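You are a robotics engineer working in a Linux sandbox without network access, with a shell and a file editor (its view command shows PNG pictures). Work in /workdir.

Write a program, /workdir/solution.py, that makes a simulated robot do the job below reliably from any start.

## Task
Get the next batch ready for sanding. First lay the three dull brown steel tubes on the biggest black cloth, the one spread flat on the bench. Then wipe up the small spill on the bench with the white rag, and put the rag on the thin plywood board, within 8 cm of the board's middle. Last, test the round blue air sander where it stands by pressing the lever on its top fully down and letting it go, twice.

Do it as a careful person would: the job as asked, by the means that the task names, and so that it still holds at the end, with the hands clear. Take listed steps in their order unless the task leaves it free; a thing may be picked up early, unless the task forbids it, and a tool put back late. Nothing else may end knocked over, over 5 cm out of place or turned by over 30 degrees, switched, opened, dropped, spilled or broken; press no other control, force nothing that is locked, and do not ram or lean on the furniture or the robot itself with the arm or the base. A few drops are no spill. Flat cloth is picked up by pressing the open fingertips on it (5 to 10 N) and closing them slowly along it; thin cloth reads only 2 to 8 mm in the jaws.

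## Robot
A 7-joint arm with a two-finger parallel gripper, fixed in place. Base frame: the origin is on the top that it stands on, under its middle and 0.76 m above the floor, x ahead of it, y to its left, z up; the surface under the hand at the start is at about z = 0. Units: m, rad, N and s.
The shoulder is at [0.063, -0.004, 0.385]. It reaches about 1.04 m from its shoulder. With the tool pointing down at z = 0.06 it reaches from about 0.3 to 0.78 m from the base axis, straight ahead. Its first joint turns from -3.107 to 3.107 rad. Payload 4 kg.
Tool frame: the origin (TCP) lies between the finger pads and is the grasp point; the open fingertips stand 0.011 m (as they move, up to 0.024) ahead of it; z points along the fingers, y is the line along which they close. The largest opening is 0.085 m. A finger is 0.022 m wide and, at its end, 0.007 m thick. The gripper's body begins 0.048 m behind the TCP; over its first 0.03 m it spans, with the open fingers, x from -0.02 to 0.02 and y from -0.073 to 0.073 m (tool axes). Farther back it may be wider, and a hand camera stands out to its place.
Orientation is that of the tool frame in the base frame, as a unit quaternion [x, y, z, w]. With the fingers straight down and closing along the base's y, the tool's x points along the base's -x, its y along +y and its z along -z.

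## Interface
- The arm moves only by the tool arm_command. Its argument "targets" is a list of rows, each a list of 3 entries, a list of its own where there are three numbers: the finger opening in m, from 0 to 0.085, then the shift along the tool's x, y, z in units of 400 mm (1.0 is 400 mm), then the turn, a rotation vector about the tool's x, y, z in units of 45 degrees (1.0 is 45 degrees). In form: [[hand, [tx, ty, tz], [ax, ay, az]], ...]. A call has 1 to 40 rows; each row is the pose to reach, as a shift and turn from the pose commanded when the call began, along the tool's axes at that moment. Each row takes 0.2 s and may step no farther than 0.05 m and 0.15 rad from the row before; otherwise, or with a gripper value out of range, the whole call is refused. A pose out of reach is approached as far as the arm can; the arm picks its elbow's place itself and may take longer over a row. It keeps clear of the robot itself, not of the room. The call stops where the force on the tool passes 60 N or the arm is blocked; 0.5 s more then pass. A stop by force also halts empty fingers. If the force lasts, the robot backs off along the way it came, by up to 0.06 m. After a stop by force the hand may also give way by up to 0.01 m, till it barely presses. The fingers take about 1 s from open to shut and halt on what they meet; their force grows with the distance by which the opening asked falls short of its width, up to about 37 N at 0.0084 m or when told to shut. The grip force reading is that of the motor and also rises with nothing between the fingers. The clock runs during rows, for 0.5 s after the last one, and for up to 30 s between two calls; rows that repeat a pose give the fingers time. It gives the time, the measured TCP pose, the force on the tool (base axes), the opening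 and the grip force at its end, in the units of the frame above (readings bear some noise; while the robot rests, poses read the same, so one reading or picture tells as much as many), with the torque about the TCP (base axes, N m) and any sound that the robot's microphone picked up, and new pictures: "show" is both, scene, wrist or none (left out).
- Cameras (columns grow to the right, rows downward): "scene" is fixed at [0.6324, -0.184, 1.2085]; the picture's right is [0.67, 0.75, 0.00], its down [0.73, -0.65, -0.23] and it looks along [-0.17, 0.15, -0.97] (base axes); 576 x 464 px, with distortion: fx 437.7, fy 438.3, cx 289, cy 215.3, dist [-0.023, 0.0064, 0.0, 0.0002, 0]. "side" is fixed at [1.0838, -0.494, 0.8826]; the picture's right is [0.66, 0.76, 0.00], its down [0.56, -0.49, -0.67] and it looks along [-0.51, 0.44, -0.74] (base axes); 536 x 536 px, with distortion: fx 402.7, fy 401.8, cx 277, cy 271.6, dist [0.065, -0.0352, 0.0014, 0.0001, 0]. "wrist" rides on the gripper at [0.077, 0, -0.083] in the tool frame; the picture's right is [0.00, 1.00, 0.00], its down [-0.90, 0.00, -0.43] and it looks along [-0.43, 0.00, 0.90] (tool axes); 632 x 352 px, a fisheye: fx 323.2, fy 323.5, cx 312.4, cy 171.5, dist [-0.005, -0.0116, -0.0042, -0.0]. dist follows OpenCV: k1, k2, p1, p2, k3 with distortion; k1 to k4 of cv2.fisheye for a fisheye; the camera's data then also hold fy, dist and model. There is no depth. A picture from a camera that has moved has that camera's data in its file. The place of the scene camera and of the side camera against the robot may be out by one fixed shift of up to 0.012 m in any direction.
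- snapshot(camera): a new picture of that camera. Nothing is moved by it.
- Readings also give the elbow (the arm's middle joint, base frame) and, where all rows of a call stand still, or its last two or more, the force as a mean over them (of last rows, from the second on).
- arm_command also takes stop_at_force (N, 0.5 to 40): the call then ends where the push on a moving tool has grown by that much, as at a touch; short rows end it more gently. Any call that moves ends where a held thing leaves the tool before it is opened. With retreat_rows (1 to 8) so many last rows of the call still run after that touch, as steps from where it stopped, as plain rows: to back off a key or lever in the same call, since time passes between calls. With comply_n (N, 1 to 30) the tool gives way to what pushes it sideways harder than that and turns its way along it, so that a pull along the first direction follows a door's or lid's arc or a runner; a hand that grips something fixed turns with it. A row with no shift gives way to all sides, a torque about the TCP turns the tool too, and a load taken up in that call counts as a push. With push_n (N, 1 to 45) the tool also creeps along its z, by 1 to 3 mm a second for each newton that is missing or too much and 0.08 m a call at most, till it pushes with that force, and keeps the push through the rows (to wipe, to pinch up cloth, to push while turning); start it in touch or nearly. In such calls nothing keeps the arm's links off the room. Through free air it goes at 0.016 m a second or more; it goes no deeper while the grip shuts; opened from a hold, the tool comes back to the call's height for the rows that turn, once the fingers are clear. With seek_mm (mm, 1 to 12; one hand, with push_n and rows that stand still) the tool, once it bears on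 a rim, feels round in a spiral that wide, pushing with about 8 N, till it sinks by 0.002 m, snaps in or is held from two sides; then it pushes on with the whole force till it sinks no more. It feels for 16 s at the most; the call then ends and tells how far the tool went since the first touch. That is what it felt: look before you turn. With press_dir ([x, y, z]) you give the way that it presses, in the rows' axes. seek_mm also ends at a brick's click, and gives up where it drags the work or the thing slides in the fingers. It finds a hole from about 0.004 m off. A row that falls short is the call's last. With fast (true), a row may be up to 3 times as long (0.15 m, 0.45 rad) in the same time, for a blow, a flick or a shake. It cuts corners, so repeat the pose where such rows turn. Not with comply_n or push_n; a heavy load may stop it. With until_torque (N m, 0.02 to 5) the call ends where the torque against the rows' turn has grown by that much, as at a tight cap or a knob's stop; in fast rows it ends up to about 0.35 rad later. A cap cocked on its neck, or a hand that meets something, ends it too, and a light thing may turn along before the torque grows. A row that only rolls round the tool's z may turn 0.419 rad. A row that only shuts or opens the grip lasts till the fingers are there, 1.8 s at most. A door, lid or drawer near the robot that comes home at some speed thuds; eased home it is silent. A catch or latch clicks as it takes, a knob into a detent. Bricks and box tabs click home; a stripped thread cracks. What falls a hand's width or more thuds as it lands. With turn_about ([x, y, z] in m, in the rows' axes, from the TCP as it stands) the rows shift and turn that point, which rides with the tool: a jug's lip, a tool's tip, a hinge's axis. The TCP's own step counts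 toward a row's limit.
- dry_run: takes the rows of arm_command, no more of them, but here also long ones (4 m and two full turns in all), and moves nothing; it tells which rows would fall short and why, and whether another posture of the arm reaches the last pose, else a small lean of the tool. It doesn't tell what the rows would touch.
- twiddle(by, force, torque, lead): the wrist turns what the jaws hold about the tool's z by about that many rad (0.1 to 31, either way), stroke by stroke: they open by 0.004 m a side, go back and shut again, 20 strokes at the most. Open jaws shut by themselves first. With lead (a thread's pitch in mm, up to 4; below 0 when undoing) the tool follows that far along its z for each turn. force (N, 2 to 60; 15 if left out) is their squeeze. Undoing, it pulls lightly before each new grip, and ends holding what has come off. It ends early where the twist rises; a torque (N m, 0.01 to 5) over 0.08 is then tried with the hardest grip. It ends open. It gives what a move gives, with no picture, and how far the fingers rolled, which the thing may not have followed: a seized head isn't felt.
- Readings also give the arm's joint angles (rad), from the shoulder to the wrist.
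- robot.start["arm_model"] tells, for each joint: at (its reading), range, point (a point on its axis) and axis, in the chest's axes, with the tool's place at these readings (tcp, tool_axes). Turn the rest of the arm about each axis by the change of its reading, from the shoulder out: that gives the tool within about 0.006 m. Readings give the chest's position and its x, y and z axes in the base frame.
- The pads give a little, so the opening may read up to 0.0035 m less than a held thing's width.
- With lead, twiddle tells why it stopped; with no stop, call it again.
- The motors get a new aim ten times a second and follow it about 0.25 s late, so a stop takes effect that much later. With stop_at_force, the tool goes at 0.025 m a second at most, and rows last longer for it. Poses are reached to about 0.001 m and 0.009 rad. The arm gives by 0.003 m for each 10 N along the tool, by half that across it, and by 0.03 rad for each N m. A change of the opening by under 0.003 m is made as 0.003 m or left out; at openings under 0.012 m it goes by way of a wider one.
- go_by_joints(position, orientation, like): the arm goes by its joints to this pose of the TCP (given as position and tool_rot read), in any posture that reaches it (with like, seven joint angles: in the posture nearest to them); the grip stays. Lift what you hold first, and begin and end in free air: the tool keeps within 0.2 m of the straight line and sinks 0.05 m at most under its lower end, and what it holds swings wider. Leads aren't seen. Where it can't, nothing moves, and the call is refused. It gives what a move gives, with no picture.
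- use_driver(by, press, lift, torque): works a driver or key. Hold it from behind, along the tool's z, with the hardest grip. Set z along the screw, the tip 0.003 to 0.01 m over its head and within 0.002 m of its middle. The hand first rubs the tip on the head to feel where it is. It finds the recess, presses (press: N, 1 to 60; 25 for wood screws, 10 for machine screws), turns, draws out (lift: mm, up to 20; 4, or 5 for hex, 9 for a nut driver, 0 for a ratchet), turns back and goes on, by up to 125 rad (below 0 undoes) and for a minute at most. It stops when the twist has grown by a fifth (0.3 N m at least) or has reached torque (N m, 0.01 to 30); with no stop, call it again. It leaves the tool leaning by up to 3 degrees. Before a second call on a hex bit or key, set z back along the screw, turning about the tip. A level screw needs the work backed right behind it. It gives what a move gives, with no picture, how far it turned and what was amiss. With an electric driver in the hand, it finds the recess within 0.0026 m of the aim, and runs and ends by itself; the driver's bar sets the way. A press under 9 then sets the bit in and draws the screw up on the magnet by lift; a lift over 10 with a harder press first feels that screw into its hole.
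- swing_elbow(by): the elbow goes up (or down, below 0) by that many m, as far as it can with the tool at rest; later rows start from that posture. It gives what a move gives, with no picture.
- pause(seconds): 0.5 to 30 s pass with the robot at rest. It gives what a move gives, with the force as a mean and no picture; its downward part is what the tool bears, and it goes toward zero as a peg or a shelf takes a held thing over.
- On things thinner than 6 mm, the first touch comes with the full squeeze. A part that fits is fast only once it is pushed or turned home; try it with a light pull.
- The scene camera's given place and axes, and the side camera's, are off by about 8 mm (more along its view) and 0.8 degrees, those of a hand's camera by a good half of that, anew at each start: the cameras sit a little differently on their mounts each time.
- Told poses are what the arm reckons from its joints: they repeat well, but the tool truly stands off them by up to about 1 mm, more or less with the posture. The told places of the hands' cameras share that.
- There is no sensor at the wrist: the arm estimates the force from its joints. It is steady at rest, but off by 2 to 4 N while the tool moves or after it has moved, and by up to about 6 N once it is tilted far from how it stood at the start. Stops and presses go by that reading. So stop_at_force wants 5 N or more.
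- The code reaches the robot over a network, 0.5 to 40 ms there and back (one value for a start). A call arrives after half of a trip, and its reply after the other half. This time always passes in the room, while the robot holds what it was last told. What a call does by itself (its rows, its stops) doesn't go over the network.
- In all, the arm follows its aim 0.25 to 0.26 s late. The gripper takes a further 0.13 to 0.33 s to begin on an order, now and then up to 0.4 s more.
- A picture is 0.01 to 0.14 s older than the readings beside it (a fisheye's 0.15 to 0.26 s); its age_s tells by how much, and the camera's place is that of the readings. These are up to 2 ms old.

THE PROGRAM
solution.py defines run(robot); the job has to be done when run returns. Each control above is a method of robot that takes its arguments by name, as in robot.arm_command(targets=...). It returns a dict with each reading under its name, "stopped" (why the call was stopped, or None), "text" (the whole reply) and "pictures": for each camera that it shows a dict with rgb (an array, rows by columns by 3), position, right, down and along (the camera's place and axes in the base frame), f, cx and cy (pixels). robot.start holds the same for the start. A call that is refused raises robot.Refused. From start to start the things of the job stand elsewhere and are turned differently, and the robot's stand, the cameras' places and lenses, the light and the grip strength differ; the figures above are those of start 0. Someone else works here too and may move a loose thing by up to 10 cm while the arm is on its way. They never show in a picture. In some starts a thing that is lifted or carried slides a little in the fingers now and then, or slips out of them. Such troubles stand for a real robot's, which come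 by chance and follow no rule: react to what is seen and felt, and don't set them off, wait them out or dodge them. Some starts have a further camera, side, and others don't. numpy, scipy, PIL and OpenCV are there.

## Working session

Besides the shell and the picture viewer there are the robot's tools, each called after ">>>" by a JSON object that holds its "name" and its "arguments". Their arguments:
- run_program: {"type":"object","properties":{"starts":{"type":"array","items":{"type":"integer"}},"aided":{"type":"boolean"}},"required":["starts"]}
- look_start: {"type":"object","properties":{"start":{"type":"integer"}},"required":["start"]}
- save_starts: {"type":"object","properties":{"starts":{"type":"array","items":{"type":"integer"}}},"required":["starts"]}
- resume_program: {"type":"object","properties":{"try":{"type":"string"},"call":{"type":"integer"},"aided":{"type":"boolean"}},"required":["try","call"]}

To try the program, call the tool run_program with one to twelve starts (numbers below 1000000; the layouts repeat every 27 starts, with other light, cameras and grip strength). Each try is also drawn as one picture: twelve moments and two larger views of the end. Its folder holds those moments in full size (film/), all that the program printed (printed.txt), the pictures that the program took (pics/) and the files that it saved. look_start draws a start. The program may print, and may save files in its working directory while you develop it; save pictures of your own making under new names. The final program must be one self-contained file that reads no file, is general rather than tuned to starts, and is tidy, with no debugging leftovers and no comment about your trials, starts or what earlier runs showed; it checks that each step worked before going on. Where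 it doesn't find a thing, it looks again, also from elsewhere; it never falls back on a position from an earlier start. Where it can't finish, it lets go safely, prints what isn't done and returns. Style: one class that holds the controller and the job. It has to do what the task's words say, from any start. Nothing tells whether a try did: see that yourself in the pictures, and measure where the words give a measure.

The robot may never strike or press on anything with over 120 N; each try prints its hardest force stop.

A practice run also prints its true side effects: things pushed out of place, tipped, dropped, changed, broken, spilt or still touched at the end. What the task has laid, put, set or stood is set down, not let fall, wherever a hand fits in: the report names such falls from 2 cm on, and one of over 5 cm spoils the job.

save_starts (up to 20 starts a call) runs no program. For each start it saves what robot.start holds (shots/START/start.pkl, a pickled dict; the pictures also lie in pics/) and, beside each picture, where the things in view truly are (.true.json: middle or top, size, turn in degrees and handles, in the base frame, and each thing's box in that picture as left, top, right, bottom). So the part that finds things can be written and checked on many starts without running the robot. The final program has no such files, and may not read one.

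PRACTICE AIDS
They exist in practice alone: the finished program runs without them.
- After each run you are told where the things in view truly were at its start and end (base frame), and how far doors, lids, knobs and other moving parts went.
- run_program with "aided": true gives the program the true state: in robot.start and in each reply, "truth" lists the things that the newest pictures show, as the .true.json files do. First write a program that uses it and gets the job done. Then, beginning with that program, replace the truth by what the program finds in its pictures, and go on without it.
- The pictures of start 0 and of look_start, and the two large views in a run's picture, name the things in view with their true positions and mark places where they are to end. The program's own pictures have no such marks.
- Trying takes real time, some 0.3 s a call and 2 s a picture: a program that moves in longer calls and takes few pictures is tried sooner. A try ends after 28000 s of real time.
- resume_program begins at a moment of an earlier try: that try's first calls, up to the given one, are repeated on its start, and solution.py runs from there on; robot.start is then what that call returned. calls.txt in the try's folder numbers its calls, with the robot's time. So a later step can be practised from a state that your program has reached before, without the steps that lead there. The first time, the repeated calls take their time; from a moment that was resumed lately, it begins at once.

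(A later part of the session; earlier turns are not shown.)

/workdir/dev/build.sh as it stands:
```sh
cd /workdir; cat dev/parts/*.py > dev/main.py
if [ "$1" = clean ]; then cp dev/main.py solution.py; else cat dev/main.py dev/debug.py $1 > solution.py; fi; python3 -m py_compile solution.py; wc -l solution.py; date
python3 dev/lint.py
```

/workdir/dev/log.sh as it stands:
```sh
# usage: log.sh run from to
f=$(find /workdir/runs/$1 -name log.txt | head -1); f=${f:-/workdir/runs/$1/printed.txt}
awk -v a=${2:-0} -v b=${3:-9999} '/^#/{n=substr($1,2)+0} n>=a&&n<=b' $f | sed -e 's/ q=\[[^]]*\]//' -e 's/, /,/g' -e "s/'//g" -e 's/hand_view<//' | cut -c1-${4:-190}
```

>>> {"name": "run_program", "arguments": {"starts": [28,30,31,33,34,35,37,39,40,41,42,43], "aided": true}}

```text
start 28: the program ran to its end; ended at 124 s after 80 calls; force stops 0; side effects: none; picture: runs/011_start28/film.png
truly, at the start (base frame, m): dull steel tube middle [0.905, 0.129, 0.006], turned -92.0 degrees; black work cloth middle [0.504, 0.317, 0.001], its own corners [[0.151, 0.54, 0.001], [0.205, 0.114, 0.001], [0.833, 0.19, 0.001], [0.825, 0.548, 0.001]], 100% lying open; dull steel tube middle [0.717, 0.011, 0.006], turned 3.0 degrees; dull steel tube middle [0.687, -0.07, 0.006], turned 0.0 degrees; white rag middle [0.378, 0.115, 0.011], its own corners [[0.221, 0.116, 0.002], [0.3, 0.057, 0.001], [0.552, 0.034, 0.001], [0.435, 0.219, 0.001]], 90% lying open; plywood offcut middle [0.801, -0.212, 0.005], turned 96.0 degrees; sander lever middle [0.28, -0.271, 0.107], turned to -11.0 degrees (shut -11.0, open 1.0); sanded steel tube middle [0.329, 0.487, 0.018], turned -13.0 degrees; sanded steel tube middle [0.34, 0.498, 0.018], turned -13.0 degrees; sanded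 steel tube middle [0.334, 0.479, 0.007], turned -13.0 degrees; sanded steel tube middle [0.345, 0.531, 0.028], turned -13.0 degrees; sanded steel tube middle [0.338, 0.512, 0.018], turned -13.0 degrees; sanded steel tube middle [0.34, 0.525, 0.017], turned -13.0 degrees; sanded steel tube middle [0.34, 0.538, 0.017], turned -13.0 degrees; sanded steel tube middle [0.333, 0.554, 0.017], turned -14.0 degrees; sanded steel tube middle [0.335, 0.567, 0.017], turned -14.0 degrees
truly, at the end (base frame, m): dull steel tube middle [0.6, 0.284, 0.007], turned -180.0 degrees; black work cloth middle [0.504, 0.318, 0.001], its own corners [[0.151, 0.54, 0.001], [0.205, 0.114, 0.001], [0.833, 0.19, 0.001], [0.825, 0.548, 0.001]], 100% lying open; dull steel tube middle [0.577, 0.38, 0.007], turned 0.0 degrees; dull steel tube middle [0.579, 0.332, 0.007], turned 0.0 degrees; white rag middle [0.378, 0.115, 0.011], its own corners [[0.221, 0.116, 0.002], [0.3, 0.057, 0.001], [0.552, 0.034, 0.001], [0.435, 0.219, 0.001]], 90% lying open; plywood offcut middle [0.801, -0.212, 0.005], turned 96.0 degrees; sander lever middle [0.28, -0.271, 0.107], turned to -11.0 degrees (shut -11.0, open 1.0)
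truly, parts that move: sander lever turns from -11 (shut) to 1 (open) degrees: -11 at the start, -11 to -11 on the way, -11 at the end; red air valve turns from 90 (shut) to 0 (open) degrees: 0 at the start, 0 to 0 on the way, 0 at the end; pressure knob turns from 0 (shut) to 270 (open) degrees: 210 at the start, 210 to 210 on the way, 210 at the end; sander pad turns from 0 (shut) to 360 (open) degrees: -0 at the start, -0 to -0 on the way, -0 at the end
tubes True

start 30: the program ran to its end; ended at 125 s after 80 calls; force stops 0; side effects: none; picture: runs/011_start30/film.png
truly, at the start (base frame, m): dull steel tube middle [0.869, 0.167, 0.006], turned -71.0 degrees; black work cloth middle [0.404, 0.318, 0.001], its own corners [[0.051, 0.54, 0.001], [0.105, 0.115, 0.001], [0.733, 0.19, 0.001], [0.725, 0.548, 0.001]], 100% lying open; dull steel tube middle [0.599, -0.029, 0.006], turned 5.0 degrees; dull steel tube middle [0.592, -0.078, 0.006], turned 180.0 degrees; white rag middle [0.278, 0.115, 0.011], its own corners [[0.121, 0.116, 0.002], [0.2, 0.057, 0.001], [0.452, 0.034, 0.001], [0.335, 0.219, 0.001]], 90% lying open; plywood offcut middle [0.55, -0.25, 0.005], turned 0.0 degrees; sander lever middle [0.18, -0.271, 0.107], turned to -11.0 degrees (shut -11.0, open 1.0); sanded steel tube middle [0.234, 0.479, 0.007], turned -13.0 degrees; sanded steel tube middle [0.24, 0.498, 0.018], turned -13.0 degrees; sanded steel tube middle [0.229, 0.487, 0.018], turned -13.0 degrees; sanded steel tube middle [0.24, 0.491, 0.007], turned -13.0 degrees; sanded steel tube middle [0.248, 0.503, 0.007], turned -13.0 degrees
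truly, at the end (base frame, m): dull steel tube middle [0.497, 0.284, 0.007], turned -180.0 degrees; black work cloth middle [0.404, 0.318, 0.001], its own corners [[0.051, 0.54, 0.001], [0.105, 0.114, 0.001], [0.733, 0.19, 0.001], [0.725, 0.548, 0.001]], 100% lying open; dull steel tube middle [0.478, 0.38, 0.007], turned 0.0 degrees; dull steel tube middle [0.481, 0.333, 0.007], turned -180.0 degrees; white rag middle [0.278, 0.115, 0.011], its own corners [[0.121, 0.116, 0.002], [0.201, 0.057, 0.002], [0.452, 0.034, 0.001], [0.335, 0.219, 0.001]], 90% lying open; plywood offcut middle [0.55, -0.25, 0.005], turned 0.0 degrees; sander lever middle [0.18, -0.271, 0.107], turned to -11.0 degrees (shut -11.0, open 1.0)
truly, parts that move: sander lever turns from -11 (shut) to 1 (open) degrees: -11 at the start, -11 to -11 on the way, -11 at the end; red air valve turns from 90 (shut) to 0 (open) degrees: 0 at the start, 0 to 0 on the way, 0 at the end; pressure knob turns from 0 (shut) to 270 (open) degrees: 210 at the start, 210 to 210 on the way, 210 at the end; sander pad turns from 0 (shut) to 360 (open) degrees: -0 at the start, -0 to -0 on the way, -0 at the end
tubes True

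start 31: the program ran to its end; ended at 91 s after 54 calls; force stops 0; side effects: none; picture: runs/011_start31/film.png
truly, at the start (base frame, m): dull steel tube middle [0.918, 0.068, 0.006], turned 10.0 degrees; black work cloth middle [0.404, 0.318, 0.001], its own corners [[0.051, 0.54, 0.001], [0.105, 0.115, 0.001], [0.733, 0.19, 0.001], [0.725, 0.548, 0.001]], 100% lying open; dull steel tube middle [0.53, -0.02, 0.006], turned 0.0 degrees; dull steel tube middle [0.648, -0.072, 0.006], turned -174.0 degrees; white rag middle [0.278, 0.115, 0.011], its own corners [[0.121, 0.116, 0.002], [0.2, 0.057, 0.001], [0.452, 0.034, 0.001], [0.335, 0.219, 0.001]], 90% lying open; plywood offcut middle [0.688, -0.214, 0.005], turned 84.0 degrees; sander lever middle [0.18, -0.271, 0.107], turned to -11.0 degrees (shut -11.0, open 1.0); sanded steel tube middle [0.229, 0.487, 0.018], turned -13.0 degrees; sanded steel tube middle [0.24, 0.498, 0.018], turned -13.0 degrees; sanded steel tube middle [0.234, 0.479, 0.007], turned -13.0 degrees; sanded steel tube middle [0.24, 0.491, 0.007], turned -13.0 degrees; sanded steel tube middle [0.238, 0.512, 0.018], turned -13.0 degrees; sanded steel tube middle [0.245, 0.531, 0.028], turned -13.0 degrees; sanded steel tube middle [0.248, 0.503, 0.007], turned -13.0 degrees; sanded steel tube middle [0.24, 0.525, 0.017], turned -13.0 degrees; sanded steel tube middle [0.24, 0.538, 0.017], turned -13.0 degrees
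truly, at the end (base frame, m): dull steel tube middle [0.514, 0.284, 0.007], turned 0.0 degrees; black work cloth middle [0.404, 0.318, 0.001], its own corners [[0.051, 0.54, 0.001], [0.105, 0.115, 0.001], [0.733, 0.19, 0.001], [0.725, 0.548, 0.001]], 100% lying open; dull steel tube middle [0.492, 0.332, 0.007], turned 0.0 degrees; dull steel tube middle [0.48, 0.38, 0.007], turned 180.0 degrees; white rag middle [0.278, 0.115, 0.011], its own corners [[0.121, 0.116, 0.002], [0.2, 0.057, 0.001], [0.452, 0.034, 0.001], [0.335, 0.219, 0.001]], 90% lying open; plywood offcut middle [0.688, -0.214, 0.005], turned 84.0 degrees; sander lever middle [0.18, -0.271, 0.107], turned to -11.0 degrees (shut -11.0, open 1.0)
truly, parts that move: sander lever turns from -11 (shut) to 1 (open) degrees: -11 at the start, -11 to -11 on the way, -11 at the end; red air valve turns from 90 (shut) to 0 (open) degrees: 0 at the start, 0 to 0 on the way, 0 at the end; pressure knob turns from 0 (shut) to 270 (open) degrees: 210 at the start, 210 to 210 on the way, 210 at the end; sander pad turns from 0 (shut) to 360 (open) degrees: -0 at the start, -0 to -0 on the way, -0 at the end
tubes True

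start 33: the program ran to its end; ended at 114 s after 66 calls; force stops 0; side effects: none; picture: runs/011_start33/film.png
truly, at the start (base frame, m): dull steel tube middle [0.852, 0.192, 0.006], turned 93.0 degrees; black work cloth middle [0.404, 0.318, 0.001], its own corners [[0.051, 0.54, 0.001], [0.105, 0.115, 0.001], [0.733, 0.19, 0.001], [0.725, 0.548, 0.001]], 100% lying open; dull steel tube middle [0.53, -0.02, 0.006], turned 0.0 degrees; dull steel tube middle [0.774, -0.097, 0.006], turned 2.0 degrees; white rag middle [0.278, 0.115, 0.011], its own corners [[0.121, 0.116, 0.002], [0.2, 0.057, 0.001], [0.452, 0.034, 0.001], [0.335, 0.219, 0.001]], 90% lying open; plywood offcut middle [0.55, -0.25, 0.005], turned 0.0 degrees; sander lever middle [0.18, -0.271, 0.107], turned to -11.0 degrees (shut -11.0, open 1.0); sanding block middle [0.35, -0.24, 0.015], turned -10.0 degrees; pressure knob middle [0.536, -0.623, 0.218], turned to 210.0 degrees (shut 0.0, open 270.0); blow gun middle [0.3, -0.446, 0.011], turned -90.0 degrees; black air hose middle [0.428, -0.534, 0.011]; blow gun trigger middle [0.27, -0.466, 0.011], turned to -0.0 degrees (shut 0.0, open 15.0); red air valve middle [0.506, -0.67, 0.309], turned to 0.0 degrees (shut 90.0, open 0.0); air sander middle [0.18, -0.284, 0.058], turned -90.0 degrees; sander pad middle [0.18, -0.26, 0.008], turned to -0.0 degrees (shut 0.0, open 360.0); used P240 sanding disc middle [0.18, -0.26, 0.0], turned -90.0 degrees
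truly, at the end (base frame, m): dull steel tube middle [0.468, 0.379, 0.007], turned -10.0 degrees; black work cloth middle [0.404, 0.318, 0.001], its own corners [[0.051, 0.54, 0.001], [0.105, 0.115, 0.001], [0.733, 0.19, 0.001], [0.725, 0.548, 0.001]], 100% lying open; dull steel tube middle [0.481, 0.332, 0.007], turned -10.0 degrees; dull steel tube middle [0.444, 0.296, 0.007], turned -10.0 degrees; white rag middle [0.278, 0.115, 0.011], its own corners [[0.121, 0.116, 0.002], [0.2, 0.057, 0.001], [0.452, 0.034, 0.001], [0.335, 0.219, 0.001]], 90% lying open; plywood offcut middle [0.55, -0.25, 0.005], turned 0.0 degrees; sander lever middle [0.18, -0.271, 0.107], turned to -11.0 degrees (shut -11.0, open 1.0); sanded steel tube middle [0.24, 0.498, 0.018], turned -13.0 degrees; sanded steel tube middle [0.245, 0.531, 0.028], turned -13.0 degrees; sanded steel tube middle [0.229, 0.487, 0.018], turned -13.0 degrees; sanded steel tube middle [0.238, 0.512, 0.018], turned -13.0 degrees; sanded steel tube middle [0.248, 0.503, 0.007], turned -13.0 degrees; sanded steel tube middle [0.234, 0.479, 0.007], turned -13.0 degrees; sanded steel tube middle [0.24, 0.491, 0.007], turned -13.0 degrees; sanded steel tube middle [0.24, 0.525, 0.017], turned -13.0 degrees; sanded steel tube middle [0.24, 0.538, 0.017], turned -13.0 degrees
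truly, parts that move: sander lever turns from -11 (shut) to 1 (open) degrees: -11 at the start, -11 to -11 on the way, -11 at the end; pressure knob turns from 0 (shut) to 270 (open) degrees: 210 at the start, 210 to 210 on the way, 210 at the end; blow gun trigger turns from 0 (shut) to 15 (open) degrees: -0 at the start, -0 to -0 on the way, -0 at the end; red air valve turns from 90 (shut) to 0 (open) degrees: 0 at the start, 0 to 0 on the way, 0 at the end; sander pad turns from 0 (shut) to 360 (open) degrees: -0 at the start, -0 to -0 on the way, -0 at the end
tubes True

start 34: the program ran to its end; ended at 93 s after 54 calls; force stops 0; side effects: none; picture: runs/011_start34/film.png
truly, at the start (base frame, m): dull steel tube middle [0.879, 0.223, 0.006], turned 50.0 degrees; black work cloth middle [0.404, 0.318, 0.001], its own corners [[0.051, 0.54, 0.001], [0.105, 0.115, 0.001], [0.733, 0.19, 0.001], [0.725, 0.548, 0.001]], 100% lying open; dull steel tube middle [0.53, -0.02, 0.006], turned 0.0 degrees; dull steel tube middle [0.777, -0.091, 0.006], turned -93.0 degrees; white rag middle [0.278, 0.115, 0.011], its own corners [[0.121, 0.116, 0.002], [0.2, 0.057, 0.001], [0.452, 0.034, 0.001], [0.335, 0.219, 0.001]], 90% lying open; plywood offcut middle [0.599, -0.185, 0.005], turned -92.0 degrees; sander lever middle [0.18, -0.271, 0.107], turned to -11.0 degrees (shut -11.0, open 1.0); sanding block middle [0.35, -0.24, 0.015], turned -10.0 degrees
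truly, at the end (base frame, m): dull steel tube middle [0.465, 0.38, 0.007], turned -10.0 degrees; black work cloth middle [0.404, 0.318, 0.001], its own corners [[0.051, 0.54, 0.001], [0.105, 0.115, 0.001], [0.733, 0.19, 0.001], [0.725, 0.548, 0.001]], 100% lying open; dull steel tube middle [0.48, 0.331, 0.007], turned -10.0 degrees; dull steel tube middle [0.454, 0.295, 0.007], turned 170.0 degrees; white rag middle [0.278, 0.115, 0.011], its own corners [[0.121, 0.116, 0.002], [0.2, 0.057, 0.001], [0.452, 0.034, 0.001], [0.335, 0.219, 0.001]], 90% lying open; plywood offcut middle [0.599, -0.185, 0.005], turned -92.0 degrees; sander lever middle [0.18, -0.271, 0.107], turned to -11.0 degrees (shut -11.0, open 1.0); sanded steel tube middle [0.24, 0.498, 0.018], turned -13.0 degrees; sanded steel tube middle [0.245, 0.531, 0.028], turned -13.0 degrees; sanded steel tube middle [0.229, 0.487, 0.018], turned -13.0 degrees; sanded steel tube middle [0.248, 0.503, 0.007], turned -13.0 degrees; sanded steel tube middle [0.238, 0.512, 0.018], turned -13.0 degrees; sanded steel tube middle [0.234, 0.479, 0.007], turned -13.0 degrees; sanded steel tube middle [0.24, 0.491, 0.007], turned -13.0 degrees; sanded steel tube middle [0.24, 0.525, 0.017], turned -13.0 degrees; sanded steel tube middle [0.24, 0.538, 0.017], turned -13.0 degrees
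truly, parts that move: sander lever turns from -11 (shut) to 1 (open) degrees: -11 at the start, -11 to -11 on the way, -11 at the end; pressure knob turns from 0 (shut) to 270 (open) degrees: 210 at the start, 210 to 210 on the way, 210 at the end; red air valve turns from 90 (shut) to 0 (open) degrees: 0 at the start, 0 to 0 on the way, 0 at the end; sander pad turns from 0 (shut) to 360 (open) degrees: -0 at the start, -0 to -0 on the way, -0 at the end
tubes True

start 35: the program ran to its end; ended at 110 s after 66 calls; force stops 0; side effects: none; picture: runs/011_start35/film.png
truly, at the start (base frame, m): dull steel tube middle [0.99, 0.06, 0.006], turned -56.0 degrees; black work cloth middle [0.454, 0.318, 0.001], its own corners [[0.101, 0.54, 0.001], [0.155, 0.115, 0.001], [0.783, 0.19, 0.001], [0.775, 0.548, 0.001]], 100% lying open; dull steel tube middle [0.58, -0.02, 0.006], turned 0.0 degrees; dull steel tube middle [0.637, -0.07, 0.006], turned 0.0 degrees; white rag middle [0.328, 0.115, 0.011], its own corners [[0.171, 0.116, 0.002], [0.25, 0.057, 0.001], [0.502, 0.034, 0.001], [0.385, 0.219, 0.001]], 90% lying open; plywood offcut middle [0.6, -0.25, 0.005], turned 0.0 degrees; sander lever middle [0.23, -0.271, 0.107], turned to -11.0 degrees (shut -11.0, open 1.0)
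truly, at the end (base frame, m): dull steel tube middle [0.526, 0.392, 0.007], turned 0.0 degrees; black work cloth middle [0.454, 0.318, 0.001], its own corners [[0.101, 0.54, 0.001], [0.156, 0.115, 0.001], [0.783, 0.19, 0.001], [0.775, 0.548, 0.001]], 100% lying open; dull steel tube middle [0.535, 0.332, 0.007], turned 0.0 degrees; dull steel tube middle [0.523, 0.296, 0.007], turned 0.0 degrees; white rag middle [0.329, 0.116, 0.011], its own corners [[0.172, 0.116, 0.002], [0.251, 0.058, 0.001], [0.502, 0.035, 0.001], [0.386, 0.22, 0.001]], 89% lying open; plywood offcut middle [0.6, -0.25, 0.005], turned 0.0 degrees; sander lever middle [0.23, -0.271, 0.107], turned to -11.0 degrees (shut -11.0, open 1.0); sanded steel tube middle [0.29, 0.498, 0.018], turned -13.0 degrees; sanded steel tube middle [0.295, 0.531, 0.028], turned -13.0 degrees; sanded steel tube middle [0.279, 0.487, 0.018], turned -13.0 degrees; sanded steel tube middle [0.298, 0.503, 0.007], turned -13.0 degrees; sanded steel tube middle [0.288, 0.512, 0.018], turned -13.0 degrees; sanded steel tube middle [0.29, 0.491, 0.007], turned -13.0 degrees; sanded steel tube middle [0.284, 0.479, 0.007], turned -13.0 degrees; sanded steel tube middle [0.29, 0.525, 0.017], turned -13.0 degrees; sanded steel tube middle [0.29, 0.538, 0.017], turned -13.0 degrees
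truly, parts that move: sander lever turns from -11 (shut) to 1 (open) degrees: -11 at the start, -11 to -11 on the way, -11 at the end; red air valve turns from 90 (shut) to 0 (open) degrees: 0 at the start, 0 to 0 on the way, 0 at the end; pressure knob turns from 0 (shut) to 270 (open) degrees: 210 at the start, 210 to 210 on the way, 210 at the end; sander pad turns from 0 (shut) to 360 (open) degrees: -0 at the start, -0 to -0 on the way, -0 at the end
tubes True

start 37: the program ran to its end; ended at 102 s after 55 calls; force stops 0; side effects: none; picture: runs/011_start37/film.png
truly, at the start (base frame, m): dull steel tube middle [0.975, 0.156, 0.006], turned 36.0 degrees; black work cloth middle [0.454, 0.318, 0.001], its own corners [[0.101, 0.54, 0.001], [0.155, 0.115, 0.001], [0.783, 0.19, 0.001], [0.775, 0.548, 0.001]], 100% lying open; dull steel tube middle [0.367, -0.006, 0.006], turned -179.0 degrees; dull steel tube middle [0.632, -0.081, 0.006], turned -11.0 degrees; white rag middle [0.328, 0.115, 0.011], its own corners [[0.171, 0.116, 0.002], [0.25, 0.057, 0.001], [0.502, 0.034, 0.001], [0.385, 0.219, 0.001]], 90% lying open; plywood offcut middle [0.6, -0.25, 0.005], turned 0.0 degrees; sander lever middle [0.23, -0.271, 0.107], turned to -11.0 degrees (shut -11.0, open 1.0); sanded steel tube middle [0.283, 0.479, 0.007], turned -13.0 degrees; sanded steel tube middle [0.279, 0.487, 0.018], turned -13.0 degrees; sanded steel tube middle [0.29, 0.498, 0.018], turned -13.0 degrees; sanded steel tube middle [0.29, 0.491, 0.007], turned -13.0 degrees; sanded steel tube middle [0.298, 0.503, 0.007], turned -13.0 degrees; sanded steel tube middle [0.288, 0.512, 0.018], turned -13.0 degrees; sanded steel tube middle [0.295, 0.531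, 0.028], turned -13.0 degrees; sanded steel tube middle [0.29, 0.525, 0.017], turned -13.0 degrees
truly, at the end (base frame, m): dull steel tube middle [0.529, 0.382, 0.007], turned -10.0 degrees; black work cloth middle [0.454, 0.318, 0.001], its own corners [[0.101, 0.54, 0.001], [0.155, 0.115, 0.001], [0.783, 0.19, 0.001], [0.775, 0.548, 0.001]], 100% lying open; dull steel tube middle [0.504, 0.295, 0.007], turned 170.0 degrees; dull steel tube middle [0.539, 0.331, 0.007], turned -10.0 degrees; white rag middle [0.328, 0.115, 0.011], its own corners [[0.171, 0.116, 0.002], [0.25, 0.057, 0.002], [0.502, 0.034, 0.001], [0.385, 0.219, 0.001]], 90% lying open; plywood offcut middle [0.6, -0.25, 0.005], turned 0.0 degrees; sander lever middle [0.23, -0.271, 0.107], turned to -11.0 degrees (shut -11.0, open 1.0); sanded steel tube middle [0.29, 0.498, 0.018], turned -13.0 degrees; sanded steel tube middle [0.295, 0.531, 0.028], turned -13.0 degrees; sanded steel tube middle [0.279, 0.487, 0.018], turned -13.0 degrees; sanded steel tube middle [0.298, 0.503, 0.007], turned -13.0 degrees; sanded steel tube middle [0.288, 0.512, 0.018], turned -13.0 degrees; sanded steel tube middle [0.283, 0.479, 0.007], turned -13.0 degrees; sanded steel tube middle [0.289, 0.491, 0.007], turned -13.0 degrees; sanded steel tube middle [0.29, 0.525, 0.017], turned -13.0 degrees; sanded steel tube middle [0.29, 0.538, 0.017], turned -13.0 degrees
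truly, parts that move: sander lever turns from -11 (shut) to 1 (open) degrees: -11 at the start, -11 to -11 on the way, -11 at the end; red air valve turns from 90 (shut) to 0 (open) degrees: 0 at the start, 0 to 0 on the way, 0 at the end; pressure knob turns from 0 (shut) to 270 (open) degrees: 210 at the start, 210 to 210 on the way, 210 at the end; sander pad turns from 0 (shut) to 360 (open) degrees: -0 at the start, -0 to -0 on the way, -0 at the end
tubes True

start 39: the program ran to its end; ended at 97 s after 55 calls; force stops 0; side effects: none; picture: runs/011_start39/film.png
truly, at the start (base frame, m): dull steel tube middle [0.219, 0.312, 0.006], turned 63.0 degrees; black work cloth middle [0.267, -0.363, 0.001], its own corners [[0.36, -0.77, 0.001], [0.623, -0.431, 0.001], [0.125, -0.04, 0.001], [-0.123, -0.299, 0.001]], 100% lying open; dull steel tube middle [0.417, -0.035, 0.006], turned 135.0 degrees; dull steel tube middle [0.412, 0.04, 0.006], turned 135.0 degrees; white rag middle [0.5, -0.309, 0.011], its own corners [[0.61, -0.421, 0.002], [0.596, -0.323, 0.001], [0.435, -0.129, 0.001], [0.386, -0.342, 0.001]], 90% lying open; plywood offcut middle [0.566, 0.141, 0.005], turned 135.0 degrees; sander lever middle [0.842, -0.105, 0.107], turned to -11.0 degrees (shut -11.0, open 1.0); sanding block middle [0.7, -0.007, 0.015], turned 125.0 degrees; tube stand middle [0.569, 0.371, 0.038], turned 45.0 degrees; pressure knob middle [0.84, 0.395, 0.218], turned to 210.0 degrees (shut 0.0, open 270.0); black air hose middle [0.852, 0.256, 0.011]
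truly, at the end (base frame, m): dull steel tube middle [0.204, -0.38, 0.007], turned -40.0 degrees; black work cloth middle [0.267, -0.363, 0.001], its own corners [[0.36, -0.77, 0.001], [0.623, -0.431, 0.001], [0.125, -0.04, 0.001], [-0.122, -0.299, 0.001]], 100% lying open; dull steel tube middle [0.215, -0.333, 0.007], turned 140.0 degrees; dull steel tube middle [0.241, -0.299, 0.007], turned 140.0 degrees; white rag middle [0.5, -0.309, 0.011], its own corners [[0.61, -0.421, 0.002], [0.596, -0.323, 0.001], [0.435, -0.129, 0.001], [0.386, -0.342, 0.001]], 90% lying open; plywood offcut middle [0.566, 0.141, 0.005], turned 135.0 degrees; sander lever middle [0.842, -0.105, 0.107], turned to -11.0 degrees (shut -11.0, open 1.0); sanded steel tube middle [0.256, -0.606, 0.018], turned 122.0 degrees; sanded steel tube middle [0.272, -0.607, 0.018], turned 122.0 degrees; sanded steel tube middle [0.274, -0.598, 0.007], turned 122.0 degrees; sanded steel tube middle [0.261, -0.602, 0.007], turned 122.0 degrees; sanded steel tube middle [0.229, -0.626, 0.028], turned 122.0 degrees; sanded steel tube middle [0.247, -0.604, 0.007], turned 122.0 degrees; sanded steel tube middle [0.248, -0.618, 0.018], turned 122.0 degrees; sanded steel tube middle [0.237, -0.625, 0.017], turned 122.0 degrees; sanded steel tube middle [0.227, -0.636, 0.017], turned 122.0 degrees
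truly, parts that move: sander lever turns from -11 (shut) to 1 (open) degrees: -11 at the start, -11 to -11 on the way, -11 at the end; pressure knob turns from 0 (shut) to 270 (open) degrees: 210 at the start, 210 to 210 on the way, 210 at the end; sander pad turns from 0 (shut) to 360 (open) degrees: -0 at the start, -0 to -0 on the way, -0 at the end
tubes True

start 40: the program ran to its end; ended at 111 s after 68 calls; force stops 0; side effects: none; picture: runs/011_start40/film.png
truly, at the start (base frame, m): dull steel tube middle [1.003, 0.132, 0.006], turned 156.0 degrees; black work cloth middle [0.454, 0.318, 0.001], its own corners [[0.101, 0.54, 0.001], [0.155, 0.115, 0.001], [0.783, 0.19, 0.001], [0.775, 0.548, 0.001]], 100% lying open; dull steel tube middle [0.58, -0.02, 0.006], turned 0.0 degrees; dull steel tube middle [0.691, -0.099, 0.006], turned 179.0 degrees; white rag middle [0.328, 0.115, 0.011], its own corners [[0.171, 0.116, 0.002], [0.25, 0.057, 0.001], [0.502, 0.034, 0.001], [0.385, 0.219, 0.001]], 90% lying open; plywood offcut middle [0.628, -0.216, 0.005], turned -96.0 degrees; sander lever middle [0.23, -0.271, 0.107], turned to -11.0 degrees (shut -11.0, open 1.0); sanding block middle [0.4, -0.24, 0.015], turned -10.0 degrees; pressure knob middle [0.586, -0.623, 0.218], turned to 210.0 degrees (shut 0.0, open 270.0); air sander middle [0.23, -0.284, 0.058], turned -90.0 degrees; red air valve middle [0.556, -0.67, 0.309], turned to 0.0 degrees (shut 90.0, open 0.0); blow gun middle [0.35, -0.446, 0.011], turned -90.0 degrees; blow gun trigger middle [0.32, -0.466, 0.011], turned to -0.0 degrees (shut 0.0, open 15.0); sander pad middle [0.23, -0.26, 0.008], turned to -0.0 degrees (shut 0.0, open 360.0); black air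 hose middle [0.478, -0.534, 0.011]; used P240 sanding disc middle [0.23, -0.26, 0.0], turned -90.0 degrees
truly, at the end (base frame, m): dull steel tube middle [0.534, 0.38, 0.007], turned -180.0 degrees; black work cloth middle [0.454, 0.318, 0.001], its own corners [[0.101, 0.54, 0.001], [0.155, 0.115, 0.001], [0.783, 0.19, 0.001], [0.775, 0.548, 0.001]], 100% lying open; dull steel tube middle [0.536, 0.332, 0.007], turned 0.0 degrees; dull steel tube middle [0.547, 0.283, 0.007], turned -180.0 degrees; white rag middle [0.328, 0.115, 0.011], its own corners [[0.171, 0.116, 0.002], [0.25, 0.057, 0.001], [0.502, 0.034, 0.001], [0.385, 0.219, 0.001]], 90% lying open; plywood offcut middle [0.628, -0.216, 0.005], turned -96.0 degrees; sander lever middle [0.23, -0.271, 0.107], turned to -11.0 degrees (shut -11.0, open 1.0); sanded steel tube middle [0.29, 0.498, 0.018], turned -13.0 degrees; sanded steel tube middle [0.295, 0.531, 0.028], turned -13.0 degrees; sanded steel tube middle [0.279, 0.487, 0.018], turned -13.0 degrees; sanded steel tube middle [0.298, 0.503, 0.007], turned -13.0 degrees; sanded steel tube middle [0.288, 0.512, 0.018], turned -13.0 degrees; sanded steel tube middle [0.284, 0.479, 0.007], turned -13.0 degrees; sanded steel tube middle [0.29, 0.491, 0.007], turned -13.0 degrees; sanded steel tube middle [0.29, 0.525, 0.017], turned -13.0 degrees; sanded steel tube middle [0.29, 0.538, 0.017], turned -13.0 degrees
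truly, parts that move: sander lever turns from -11 (shut) to 1 (open) degrees: -11 at the start, -11 to -11 on the way, -11 at the end; pressure knob turns from 0 (shut) to 270 (open) degrees: 210 at the start, 210 to 210 on the way, 210 at the end; red air valve turns from 90 (shut) to 0 (open) degrees: 0 at the start, 0 to 0 on the way, 0 at the end; blow gun trigger turns from 0 (shut) to 15 (open) degrees: -0 at the start, -0 to -0 on the way, -0 at the end; sander pad turns from 0 (shut) to 360 (open) degrees: -0 at the start, -0 to -0 on the way, -0 at the end
tubes True

start 41: the program ran to its end; ended at 94 s after 54 calls; force stops 0; side effects: none; picture: runs/011_start41/film.png
truly, at the start (base frame, m): dull steel tube middle [0.837, 0.09, 0.006], turned 114.0 degrees; black work cloth middle [0.404, 0.318, 0.001], its own corners [[0.051, 0.54, 0.001], [0.105, 0.115, 0.001], [0.733, 0.19, 0.001], [0.725, 0.548, 0.001]], 100% lying open; dull steel tube middle [0.53, -0.02, 0.006], turned 0.0 degrees; dull steel tube middle [0.72, -0.078, 0.006], turned -90.0 degrees; white rag middle [0.278, 0.115, 0.011], its own corners [[0.121, 0.116, 0.002], [0.2, 0.057, 0.001], [0.452, 0.034, 0.001], [0.335, 0.219, 0.001]], 90% lying open; plywood offcut middle [0.528, -0.228, 0.005], turned 180.0 degrees; sander lever middle [0.18, -0.271, 0.107], turned to -11.0 degrees (shut -11.0, open 1.0)
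truly, at the end (base frame, m): dull steel tube middle [0.478, 0.38, 0.007], turned 170.0 degrees; black work cloth middle [0.404, 0.318, 0.001], its own corners [[0.051, 0.54, 0.001], [0.105, 0.115, 0.001], [0.733, 0.19, 0.001], [0.725, 0.548, 0.001]], 100% lying open; dull steel tube middle [0.479, 0.331, 0.007], turned -10.0 degrees; dull steel tube middle [0.45, 0.296, 0.007], turned 170.0 degrees; white rag middle [0.278, 0.115, 0.011], its own corners [[0.121, 0.116, 0.002], [0.201, 0.057, 0.001], [0.452, 0.034, 0.001], [0.335, 0.219, 0.001]], 90% lying open; plywood offcut middle [0.528, -0.228, 0.005], turned 180.0 degrees; sander lever middle [0.18, -0.271, 0.107], turned to -11.0 degrees (shut -11.0, open 1.0); sanded steel tube middle [0.24, 0.498, 0.018], turned -13.0 degrees; sanded steel tube middle [0.245, 0.531, 0.028], turned -13.0 degrees; sanded steel tube middle [0.229, 0.487, 0.018], turned -13.0 degrees; sanded steel tube middle [0.248, 0.503, 0.007], turned -13.0 degrees; sanded steel tube middle [0.238, 0.512, 0.018], turned -13.0 degrees; sanded steel tube middle [0.234, 0.479, 0.007], turned -13.0 degrees; sanded steel tube middle [0.24, 0.491, 0.007], turned -13.0 degrees; sanded steel tube middle [0.24, 0.525, 0.017], turned -13.0 degrees; sanded steel tube middle [0.24, 0.538, 0.017], turned -13.0 degrees
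truly, parts that move: sander lever turns from -11 (shut) to 1 (open) degrees: -11 at the start, -11 to -11 on the way, -11 at the end; red air valve turns from 90 (shut) to 0 (open) degrees: 0 at the start, 0 to 0 on the way, 0 at the end; pressure knob turns from 0 (shut) to 270 (open) degrees: 210 at the start, 210 to 210 on the way, 210 at the end; sander pad turns from 0 (shut) to 360 (open) degrees: -0 at the start, -0 to -0 on the way, -0 at the end
tubes True

start 42: the program ran to its end; ended at 92 s after 54 calls; force stops 0; side effects: none; picture: runs/011_start42/film.png
truly, at the start (base frame, m): dull steel tube middle [0.865, 0.157, 0.006], turned -136.0 degrees; black work cloth middle [0.404, 0.318, 0.001], its own corners [[0.051, 0.54, 0.001], [0.105, 0.115, 0.001], [0.733, 0.19, 0.001], [0.725, 0.548, 0.001]], 100% lying open; dull steel tube middle [0.53, -0.02, 0.006], turned 0.0 degrees; dull steel tube middle [0.672, -0.098, 0.006], turned -178.0 degrees; white rag middle [0.278, 0.115, 0.011], its own corners [[0.121, 0.116, 0.002], [0.2, 0.057, 0.001], [0.452, 0.034, 0.001], [0.335, 0.219, 0.001]], 90% lying open; plywood offcut middle [0.55, -0.25, 0.005], turned 0.0 degrees; sander lever middle [0.18, -0.271, 0.107], turned to -11.0 degrees (shut -11.0, open 1.0); sanding block middle [0.35, -0.24, 0.015], turned -10.0 degrees; pressure knob middle [0.536, -0.623, 0.218], turned to 210.0 degrees (shut 0.0, open 270.0); tube stand middle [0.71, -0.415, 0.038], turned -90.0 degrees; air sander middle [0.18, -0.284, 0.058], turned -90.0 degrees; red air valve middle [0.506, -0.67, 0.309], turned to 0.0 degrees (shut 90.0, open 0.0); black air hose middle [0.428, -0.534, 0.011]; blow gun middle [0.3, -0.446, 0.011],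 turned -90.0 degrees; blow gun trigger middle [0.27, -0.466, 0.011], turned to -0.0 degrees (shut 0.0, open 15.0); sander pad middle [0.18, -0.26, 0.008], turned to -0.0 degrees (shut 0.0, open 360.0)
truly, at the end (base frame, m): dull steel tube middle [0.486, 0.38, 0.007], turned 170.0 degrees; black work cloth middle [0.404, 0.318, 0.001], its own corners [[0.051, 0.54, 0.001], [0.105, 0.115, 0.001], [0.733, 0.19, 0.001], [0.725, 0.548, 0.001]], 100% lying open; dull steel tube middle [0.489, 0.332, 0.007], turned -10.0 degrees; dull steel tube middle [0.466, 0.296, 0.007], turned 170.0 degrees; white rag middle [0.278, 0.115, 0.011], its own corners [[0.121, 0.116, 0.002], [0.2, 0.057, 0.001], [0.452, 0.034, 0.001], [0.335, 0.219, 0.001]], 90% lying open; plywood offcut middle [0.55, -0.25, 0.005], turned 0.0 degrees; sander lever middle [0.18, -0.271, 0.107], turned to -11.0 degrees (shut -11.0, open 1.0); sanded steel tube middle [0.24, 0.498, 0.018], turned -13.0 degrees; sanded steel tube middle [0.245, 0.531, 0.028], turned -13.0 degrees; sanded steel tube middle [0.229, 0.487, 0.018], turned -13.0 degrees; sanded steel tube middle [0.248, 0.503, 0.007], turned -13.0 degrees; sanded steel tube middle [0.238, 0.512, 0.018], turned -13.0 degrees; sanded steel tube middle [0.239, 0.491, 0.007], turned -13.0 degrees; sanded steel tube middle [0.233, 0.479, 0.007], turned -13.0 degrees; sanded steel tube middle [0.24, 0.525, 0.017], turned -13.0 degrees; sanded steel tube middle [0.24, 0.538, 0.017], turned -13.0 degrees
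truly, parts that move: sander lever turns from -11 (shut) to 1 (open) degrees: -11 at the start, -11 to -11 on the way, -11 at the end; pressure knob turns from 0 (shut) to 270 (open) degrees: 210 at the start, 210 to 210 on the way, 210 at the end; red air valve turns from 90 (shut) to 0 (open) degrees: 0 at the start, 0 to 0 on the way, 0 at the end; blow gun trigger turns from 0 (shut) to 15 (open) degrees: -0 at the start, -0 to -0 on the way, -0 at the end; sander pad turns from 0 (shut) to 360 (open) degrees: -0 at the start, -0 to -0 on the way, -0 at the end
tubes True

start 43: the program ran to its end; ended at 109 s after 68 calls; force stops 0; side effects: none; picture: runs/011_start43/film.png
truly, at the start (base frame, m): dull steel tube middle [0.891, 0.195, 0.007], turned 134.0 degrees; black work cloth middle [0.504, 0.317, 0.001], its own corners [[0.151, 0.54, 0.001], [0.205, 0.114, 0.001], [0.833, 0.19, 0.001], [0.825, 0.548, 0.001]], 100% lying open; dull steel tube middle [0.63, -0.02, 0.006], turned 0.0 degrees; dull steel tube middle [0.687, -0.07, 0.006], turned 0.0 degrees; white rag middle [0.378, 0.115, 0.011], its own corners [[0.221, 0.116, 0.002], [0.3, 0.057, 0.001], [0.552, 0.034, 0.001], [0.435, 0.219, 0.001]], 90% lying open; plywood offcut middle [0.701, -0.206, 0.005], turned 97.0 degrees; sander lever middle [0.28, -0.271, 0.107], turned to -11.0 degrees (shut -11.0, open 1.0)
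truly, at the end (base frame, m): dull steel tube middle [0.591, 0.31, 0.007], turned -170.0 degrees; black work cloth middle [0.504, 0.318, 0.001], its own corners [[0.151, 0.54, 0.001], [0.205, 0.115, 0.001], [0.833, 0.19, 0.001], [0.825, 0.548, 0.001]], 100% lying open; dull steel tube middle [0.566, 0.345, 0.007], turned 10.0 degrees; dull steel tube middle [0.578, 0.394, 0.007], turned 10.0 degrees; white rag middle [0.378, 0.115, 0.011], its own corners [[0.221, 0.116, 0.002], [0.3, 0.057, 0.002], [0.552, 0.034, 0.001], [0.435, 0.219, 0.001]], 89% lying open; plywood offcut middle [0.701, -0.206, 0.005], turned 97.0 degrees; sander lever middle [0.28, -0.271, 0.107], turned to -11.0 degrees (shut -11.0, open 1.0); sanded steel tube middle [0.34, 0.498, 0.018], turned -13.0 degrees; sanded steel tube middle [0.329, 0.487, 0.018], turned -13.0 degrees; sanded steel tube middle [0.334, 0.479, 0.007], turned -13.0 degrees
truly, parts that move: sander lever turns from -11 (shut) to 1 (open) degrees: -11 at the start, -11 to -11 on the way, -11 at the end; red air valve turns from 90 (shut) to 0 (open) degrees: 0 at the start, 0 to 0 on the way, 0 at the end; pressure knob turns from 0 (shut) to 270 (open) degrees: 210 at the start, 210 to 210 on the way, 210 at the end; sander pad turns from 0 (shut) to 360 (open) degrees: -0 at the start, -0 to -0 on the way, -0 at the end
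tubes True
```

```bash
cd /workdir; cat > dev/odd.sh <<'E'
# unusual events in the logs of runs
for r in /workdir/runs/$1*; do echo "== $(basename $r)"; f=$(find $r -name log.txt|head -1); awk '/^#/{n=$1} /None|False|left the tool|out of reach|blocked|stopped|change_posture|refused|Not done/ || (/thud/ && !/press_lever/) {print n, $0}' $f | sed -e 's/ q=\[[^]]*\]//' -e 's/, /,/g' | cut -c1-200; done
E
bash dev/odd.sh 011; grep -c TRUTH runs/011*/log.txt
```

```text
== 011_start28
#39    > plan_grasp  None
#51    > plan_grasp  {'shape': [0.0,3.1416,0.0,0.2094],'firm': False}
#54    > plan_grasp  {'shape': [0.0,3.1416,0.0,0.2094],'firm': False}
== 011_start30
#39    > plan_grasp  None
#51    > plan_grasp  {'shape': [0.0,0.0,0.0,0.1745],'firm': False}
#54    > plan_grasp  {'shape': [0.0,0.0,0.0,0.1745],'firm': False}
== 011_start31
== 011_start33
#39    > plan_grasp  None
== 011_start34
== 011_start35
#39    > plan_grasp  None
== 011_start37
#52 #52 change_posture<travel t=102.0 p=[0.518,0.3656,0.347] F=[0.6,-0.3,1.3] w=0.0852 
== 011_start39
== 011_start40
#39    > plan_grasp  {'shape': [-0.06,0.0,-0.9076,0.0],'firm': False}
#42    > plan_grasp  {'shape': [-0.06,0.0,-0.9076,0.0],'firm': False}
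== 011_start41
== 011_start42
== 011_start43
#39    > plan_grasp  {'shape': [0.06,3.1416,0.6283,-0.1396],'firm': False}
#42    > plan_grasp  {'shape': [0.03,3.1416,0.6981,-0.1745],'firm': False}
runs/011_start28/log.txt:13
runs/011_start30/log.txt:12
runs/011_start31/log.txt:10
runs/011_start33/log.txt:11
runs/011_start34/log.txt:10
runs/011_start35/log.txt:11
runs/011_start37/log.txt:10
runs/011_start39/log.txt:11
runs/011_start40/log.txt:12
runs/011_start41/log.txt:10
runs/011_start42/log.txt:10
runs/011_start43/log.txt:12
```

```bash
cd /workdir && for s in 35 37 39 43; do echo == $s; bash dev/log.sh 011_start$s | awk '/^#/{n=$1} /TRUTH/{print n,$0} /move_tube<lay|glide<touch/{print}' | cut -c1-130; done
```

```text
== 35
    TRUTH dull steel tube [0.99,0.06,0.006] -56.0
    TRUTH dull steel tube [0.58,-0.02,0.006] 0.0
    TRUTH dull steel tube [0.637,-0.07,0.006] 0.0
#14    TRUTH tube stand [0.76,-0.415,0.038] -90.0
#18 glide<touch t=27.0 p=[0.5815,-0.0187,0.0235] F=[-0.7,0.5,1.5] w=0.0277 [touch]
#19    TRUTH dull steel tube [0.535,0.332,0.047] 0.0
#20 move_tube<lay_tubes t=34.0 p=[0.5356,0.3323,0.065] F=[-0.3,-0.1,-0.1] w=0.0125 
#20    TRUTH dull steel tube [0.535,0.332,0.007] 0.0
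#21 glide<touch t=37.2 p=[0.5359,0.3322,0.0256] F=[-0.2,0.6,0.9] w=0.0125 [touch]
#22 move_tube<lay_tubes t=38.9 p=[0.5358,0.3322,0.0256] F=[-0.5,0.7,0.5] w=0.0284 
#32 glide<touch t=50.8 p=[0.6383,-0.0703,0.0236] F=[-0.6,0.5,2.0] w=0.0281 [touch]
#33    TRUTH dull steel tube [0.524,0.296,0.047] 0.0
#34 move_tube<lay_tubes t=58.0 p=[0.5231,0.2958,0.0657] F=[0.5,0.0,0.5] w=0.0125 
#34    TRUTH dull steel tube [0.524,0.297,0.007] 0.0
#35 glide<touch t=61.0 p=[0.5231,0.2968,0.0256] F=[-0.2,-0.4,1.0] w=0.0125 [touch]
#36 move_tube<lay_tubes t=62.7 p=[0.5235,0.296,0.0256] F=[-0.3,0.5,0.7] w=0.0284 
#45 glide<touch t=74.2 p=[0.944,0.1672,0.0255] F=[-2.9,-0.6,4.5] w=0.0 
#46    TRUTH dull steel tube [0.942,0.019,0.006] -36.0
#58 glide<touch t=92.3 p=[0.9433,0.0204,0.0239] F=[-3.3,1.8,5.2] w=0.0284 
#59    TRUTH dull steel tube [0.525,0.391,0.046] 0.0
#60 move_tube<lay_tubes t=102.1 p=[0.5216,0.391,0.0652] F=[-1.1,0.2,-0.8] w=0.0125 
#60    TRUTH dull steel tube [0.526,0.392,0.007] 0.0
#61 glide<touch t=105.1 p=[0.5215,0.3913,0.0268] F=[-1.6,0.2,1.9] w=0.0125 [touch]
#62 move_tube<lay_tubes t=107.0 p=[0.5213,0.391,0.0267] F=[-1.7,-0.1,0.7] w=0.0277 
== 37
    TRUTH dull steel tube [0.975,0.156,0.006] 36.0
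    TRUTH dull steel tube [0.367,-0.006,0.006] -179.0
    TRUTH dull steel tube [0.632,-0.081,0.006] -11.0
#11    TRUTH tube stand [0.76,-0.415,0.038] -90.0
#18 glide<touch t=27.0 p=[0.6284,-0.0812,0.0237] F=[-1.3,-1.0,1.7] w=0.028 [touch]
#19    TRUTH dull steel tube [0.539,0.331,0.046] -10.0
#20 move_tube<lay_tubes t=34.3 p=[0.5357,0.3312,0.0649] F=[-1.0,-0.4,0.3] w=0.0124 
#20    TRUTH dull steel tube [0.54,0.332,0.007] -10.0
#21 glide<touch t=37.4 p=[0.5367,0.3323,0.0267] F=[-0.7,0.7,1.8] w=0.0124 [touch]
#22 move_tube<lay_tubes t=39.1 p=[0.5364,0.3318,0.0264] F=[-0.8,0.3,1.1] w=0.0284 
#32 glide<touch t=51.4 p=[0.3658,-0.0076,0.0251] F=[0.3,-0.5,1.6] w=0.0284 [touch]
#33    TRUTH dull steel tube [0.503,0.295,0.047] 170.0
#34 move_tube<lay_tubes t=58.3 p=[0.5024,0.2952,0.0667] F=[0.1,-0.3,-0.8] w=0.0128 
#34    TRUTH dull steel tube [0.504,0.296,0.007] 170.0
#35 glide<touch t=61.3 p=[0.5026,0.2953,0.0273] F=[-0.1,0.3,1.6] w=0.0128 [touch]
#36 move_tube<lay_tubes t=63.0 p=[0.5025,0.2953,0.0272] F=[-0.5,0.7,0.3] w=0.0284 
#46 glide<touch t=76.0 p=[0.9727,0.1531,0.0233] F=[0.4,-3.9,3.6] w=0.0284 
#47    TRUTH dull steel tube [0.528,0.381,0.046] -10.0
#48 move_tube<lay_tubes t=85.3 p=[0.5207,0.3825,0.065] F=[-1.2,-4.2,-1.7] w=0.0124 
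#48    TRUTH dull steel tube [0.529,0.382,0.007] -10.0
#49 glide<touch t=88.3 p=[0.5211,0.3828,0.026] F=[0.7,-2.0,1.1] w=0.0124 [touch]
#50 move_tube<lay_tubes t=90.0 p=[0.5209,0.3828,0.0256] F=[-0.3,-2.1,0.8] w=0.028 
== 39
    TRUTH dull steel tube [0.219,0.312,0.006] 63.0
    TRUTH dull steel tube [0.417,-0.035,0.006] 135.0
    TRUTH dull steel tube [0.412,0.04,0.006] 135.0
#14    TRUTH tube stand [0.569,0.371,0.038] 45.0
#18 glide<touch t=25.6 p=[0.4111,-0.0318,0.023] F=[-2.0,1.0,0.2] w=0.0281 [touch]
#19    TRUTH dull steel tube [0.215,-0.333,0.046] 139.0
#20 move_tube<lay_tubes t=32.5 p=[0.2118,-0.3277,0.0641] F=[-0.1,1.0,-1.5] w=0.0124 
#20    TRUTH dull steel tube [0.215,-0.333,0.007] 140.0
#21 glide<touch t=35.6 p=[0.2119,-0.3281,0.0254] F=[-0.5,0.8,-0.3] w=0.0124 [touch]
#22 move_tube<lay_tubes t=37.7 p=[0.2117,-0.3278,0.0253] F=[-1.8,0.6,-1.0] w=0.0283 
#32 glide<touch t=52.1 p=[0.2128,0.3052,0.0234] F=[-1.3,0.7,0.5] w=0.0276 [touch]
#33    TRUTH dull steel tube [0.248,-0.358,0.045] -35.0
#34 move_tube<lay_tubes t=63.2 p=[0.2436,-0.353,0.0642] F=[-1.1,1.2,-1.6] w=0.0124 
#34    TRUTH dull steel tube [0.204,-0.38,0.045] -40.0
#35 move_tube<lay_tubes t=64.1 p=[0.2003,-0.3749,0.0638] F=[-1.5,1.6,-1.1] w=0.0124 
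#35    TRUTH dull steel tube [0.205,-0.381,0.007] -40.0
#36 glide<touch t=67.1 p=[0.2007,-0.3762,0.0261] F=[0.0,1.0,-1.3] w=0.0124 [touch]
#37 move_tube<lay_tubes t=69.1 p=[0.2006,-0.3757,0.0261] F=[-2.3,1.0,-0.5] w=0.0276 
#47 glide<touch t=81.9 p=[0.406,0.0476,0.0232] F=[-0.3,0.9,1.1] w=0.0276 [touch]
#48    TRUTH dull steel tube [0.241,-0.298,0.046] 140.0
#49 move_tube<lay_tubes t=89.0 p=[0.2357,-0.2918,0.0644] F=[-0.9,2.5,-1.5] w=0.0124 
#49    TRUTH dull steel tube [0.242,-0.299,0.007] 140.0
#50 glide<touch t=92.1 p=[0.2364,-0.2927,0.0253] F=[-1.9,1.5,0.2] w=0.0124 [touch]
#51 move_tube<lay_tubes t=94.6 p=[0.2356,-0.2924,0.0256] F=[-1.2,2.5,-0.5] w=0.0283 
== 43
    TRUTH dull steel tube [0.891,0.195,0.007] 134.0
    TRUTH dull steel tube [0.63,-0.02,0.006] 0.0
    TRUTH dull steel tube [0.687,-0.07,0.006] 0.0
#14    TRUTH tube stand [0.81,-0.415,0.038] -90.0
#18 glide<touch t=25.5 p=[0.6245,-0.0192,0.0236] F=[0.9,1.1,2.1] w=0.028 [touch]
#19    TRUTH dull steel tube [0.566,0.345,0.047] 10.0
#20 move_tube<lay_tubes t=32.3 p=[0.5602,0.3436,0.0649] F=[1.5,0.0,-0.1] w=0.0125 
#20    TRUTH dull steel tube [0.565,0.345,0.007] 10.0
#21 glide<touch t=35.4 p=[0.5598,0.344,0.0256] F=[1.5,1.0,1.8] w=0.0125 [touch]
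#22 move_tube<lay_tubes t=37.3 p=[0.5596,0.3439,0.0256] F=[1.7,1.7,0.3] w=0.0275 
#32 glide<touch t=49.1 p=[0.681,-0.0708,0.0237] F=[0.9,-0.1,2.0] w=0.028 [touch]
#33    TRUTH dull steel tube [0.579,0.393,0.046] 10.0
#34 move_tube<lay_tubes t=56.8 p=[0.5728,0.3917,0.0652] F=[1.5,-0.3,0.3] w=0.0125 
#34    TRUTH dull steel tube [0.579,0.394,0.007] 10.0
#35 glide<touch t=59.9 p=[0.5732,0.3923,0.0266] F=[1.0,-0.1,1.8] w=0.0125 [touch]
#36 move_tube<lay_tubes t=61.8 p=[0.573,0.3925,0.0263] F=[-0.5,-0.1,0.4] w=0.0275 
#46 glide<touch t=74.5 p=[0.8545,0.2204,0.0278] F=[2.4,3.7,1.9] w=0.0272 [touch]
#47    TRUTH dull steel tube [0.747,0.011,0.014] 148.0
#48 move_tube<lay_tubes t=80.2 p=[0.706,0.0319,0.035] F=[0.3,3.2,-0.6] w=0.0127 
#48    TRUTH dull steel tube [0.748,0.011,0.007] 148.0
#49 glide<touch t=81.8 p=[0.7069,0.0315,0.0269] F=[-0.8,3.8,0.6] w=0.0127 [touch]
#50 move_tube<lay_tubes t=83.7 p=[0.7062,0.0315,0.0276] F=[1.4,4.9,2.1] w=0.0275 
#60 glide<touch t=94.7 p=[0.7401,0.0134,0.0234] F=[0.3,0.4,2.1] w=0.0288 [touch]
#61    TRUTH dull steel tube [0.591,0.31,0.046] -170.0
#62 move_tube<lay_tubes t=101.5 p=[0.584,0.3089,0.0656] F=[1.2,-1.0,0.1] w=0.0125 
#62    TRUTH dull steel tube [0.591,0.31,0.007] -170.0
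#63 glide<touch t=104.6 p=[0.5841,0.3085,0.0264] F=[2.0,0.7,1.7] w=0.0125 [touch]
#64 move_tube<lay_tubes t=106.3 p=[0.5839,0.3085,0.0264] F=[0.5,0.6,0.6] w=0.0285 
```

```bash
cd /workdir && bash dev/build.sh
```

```text
1422 solution.py
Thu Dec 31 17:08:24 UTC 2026
UNDEFINED run {'refusal'}
```

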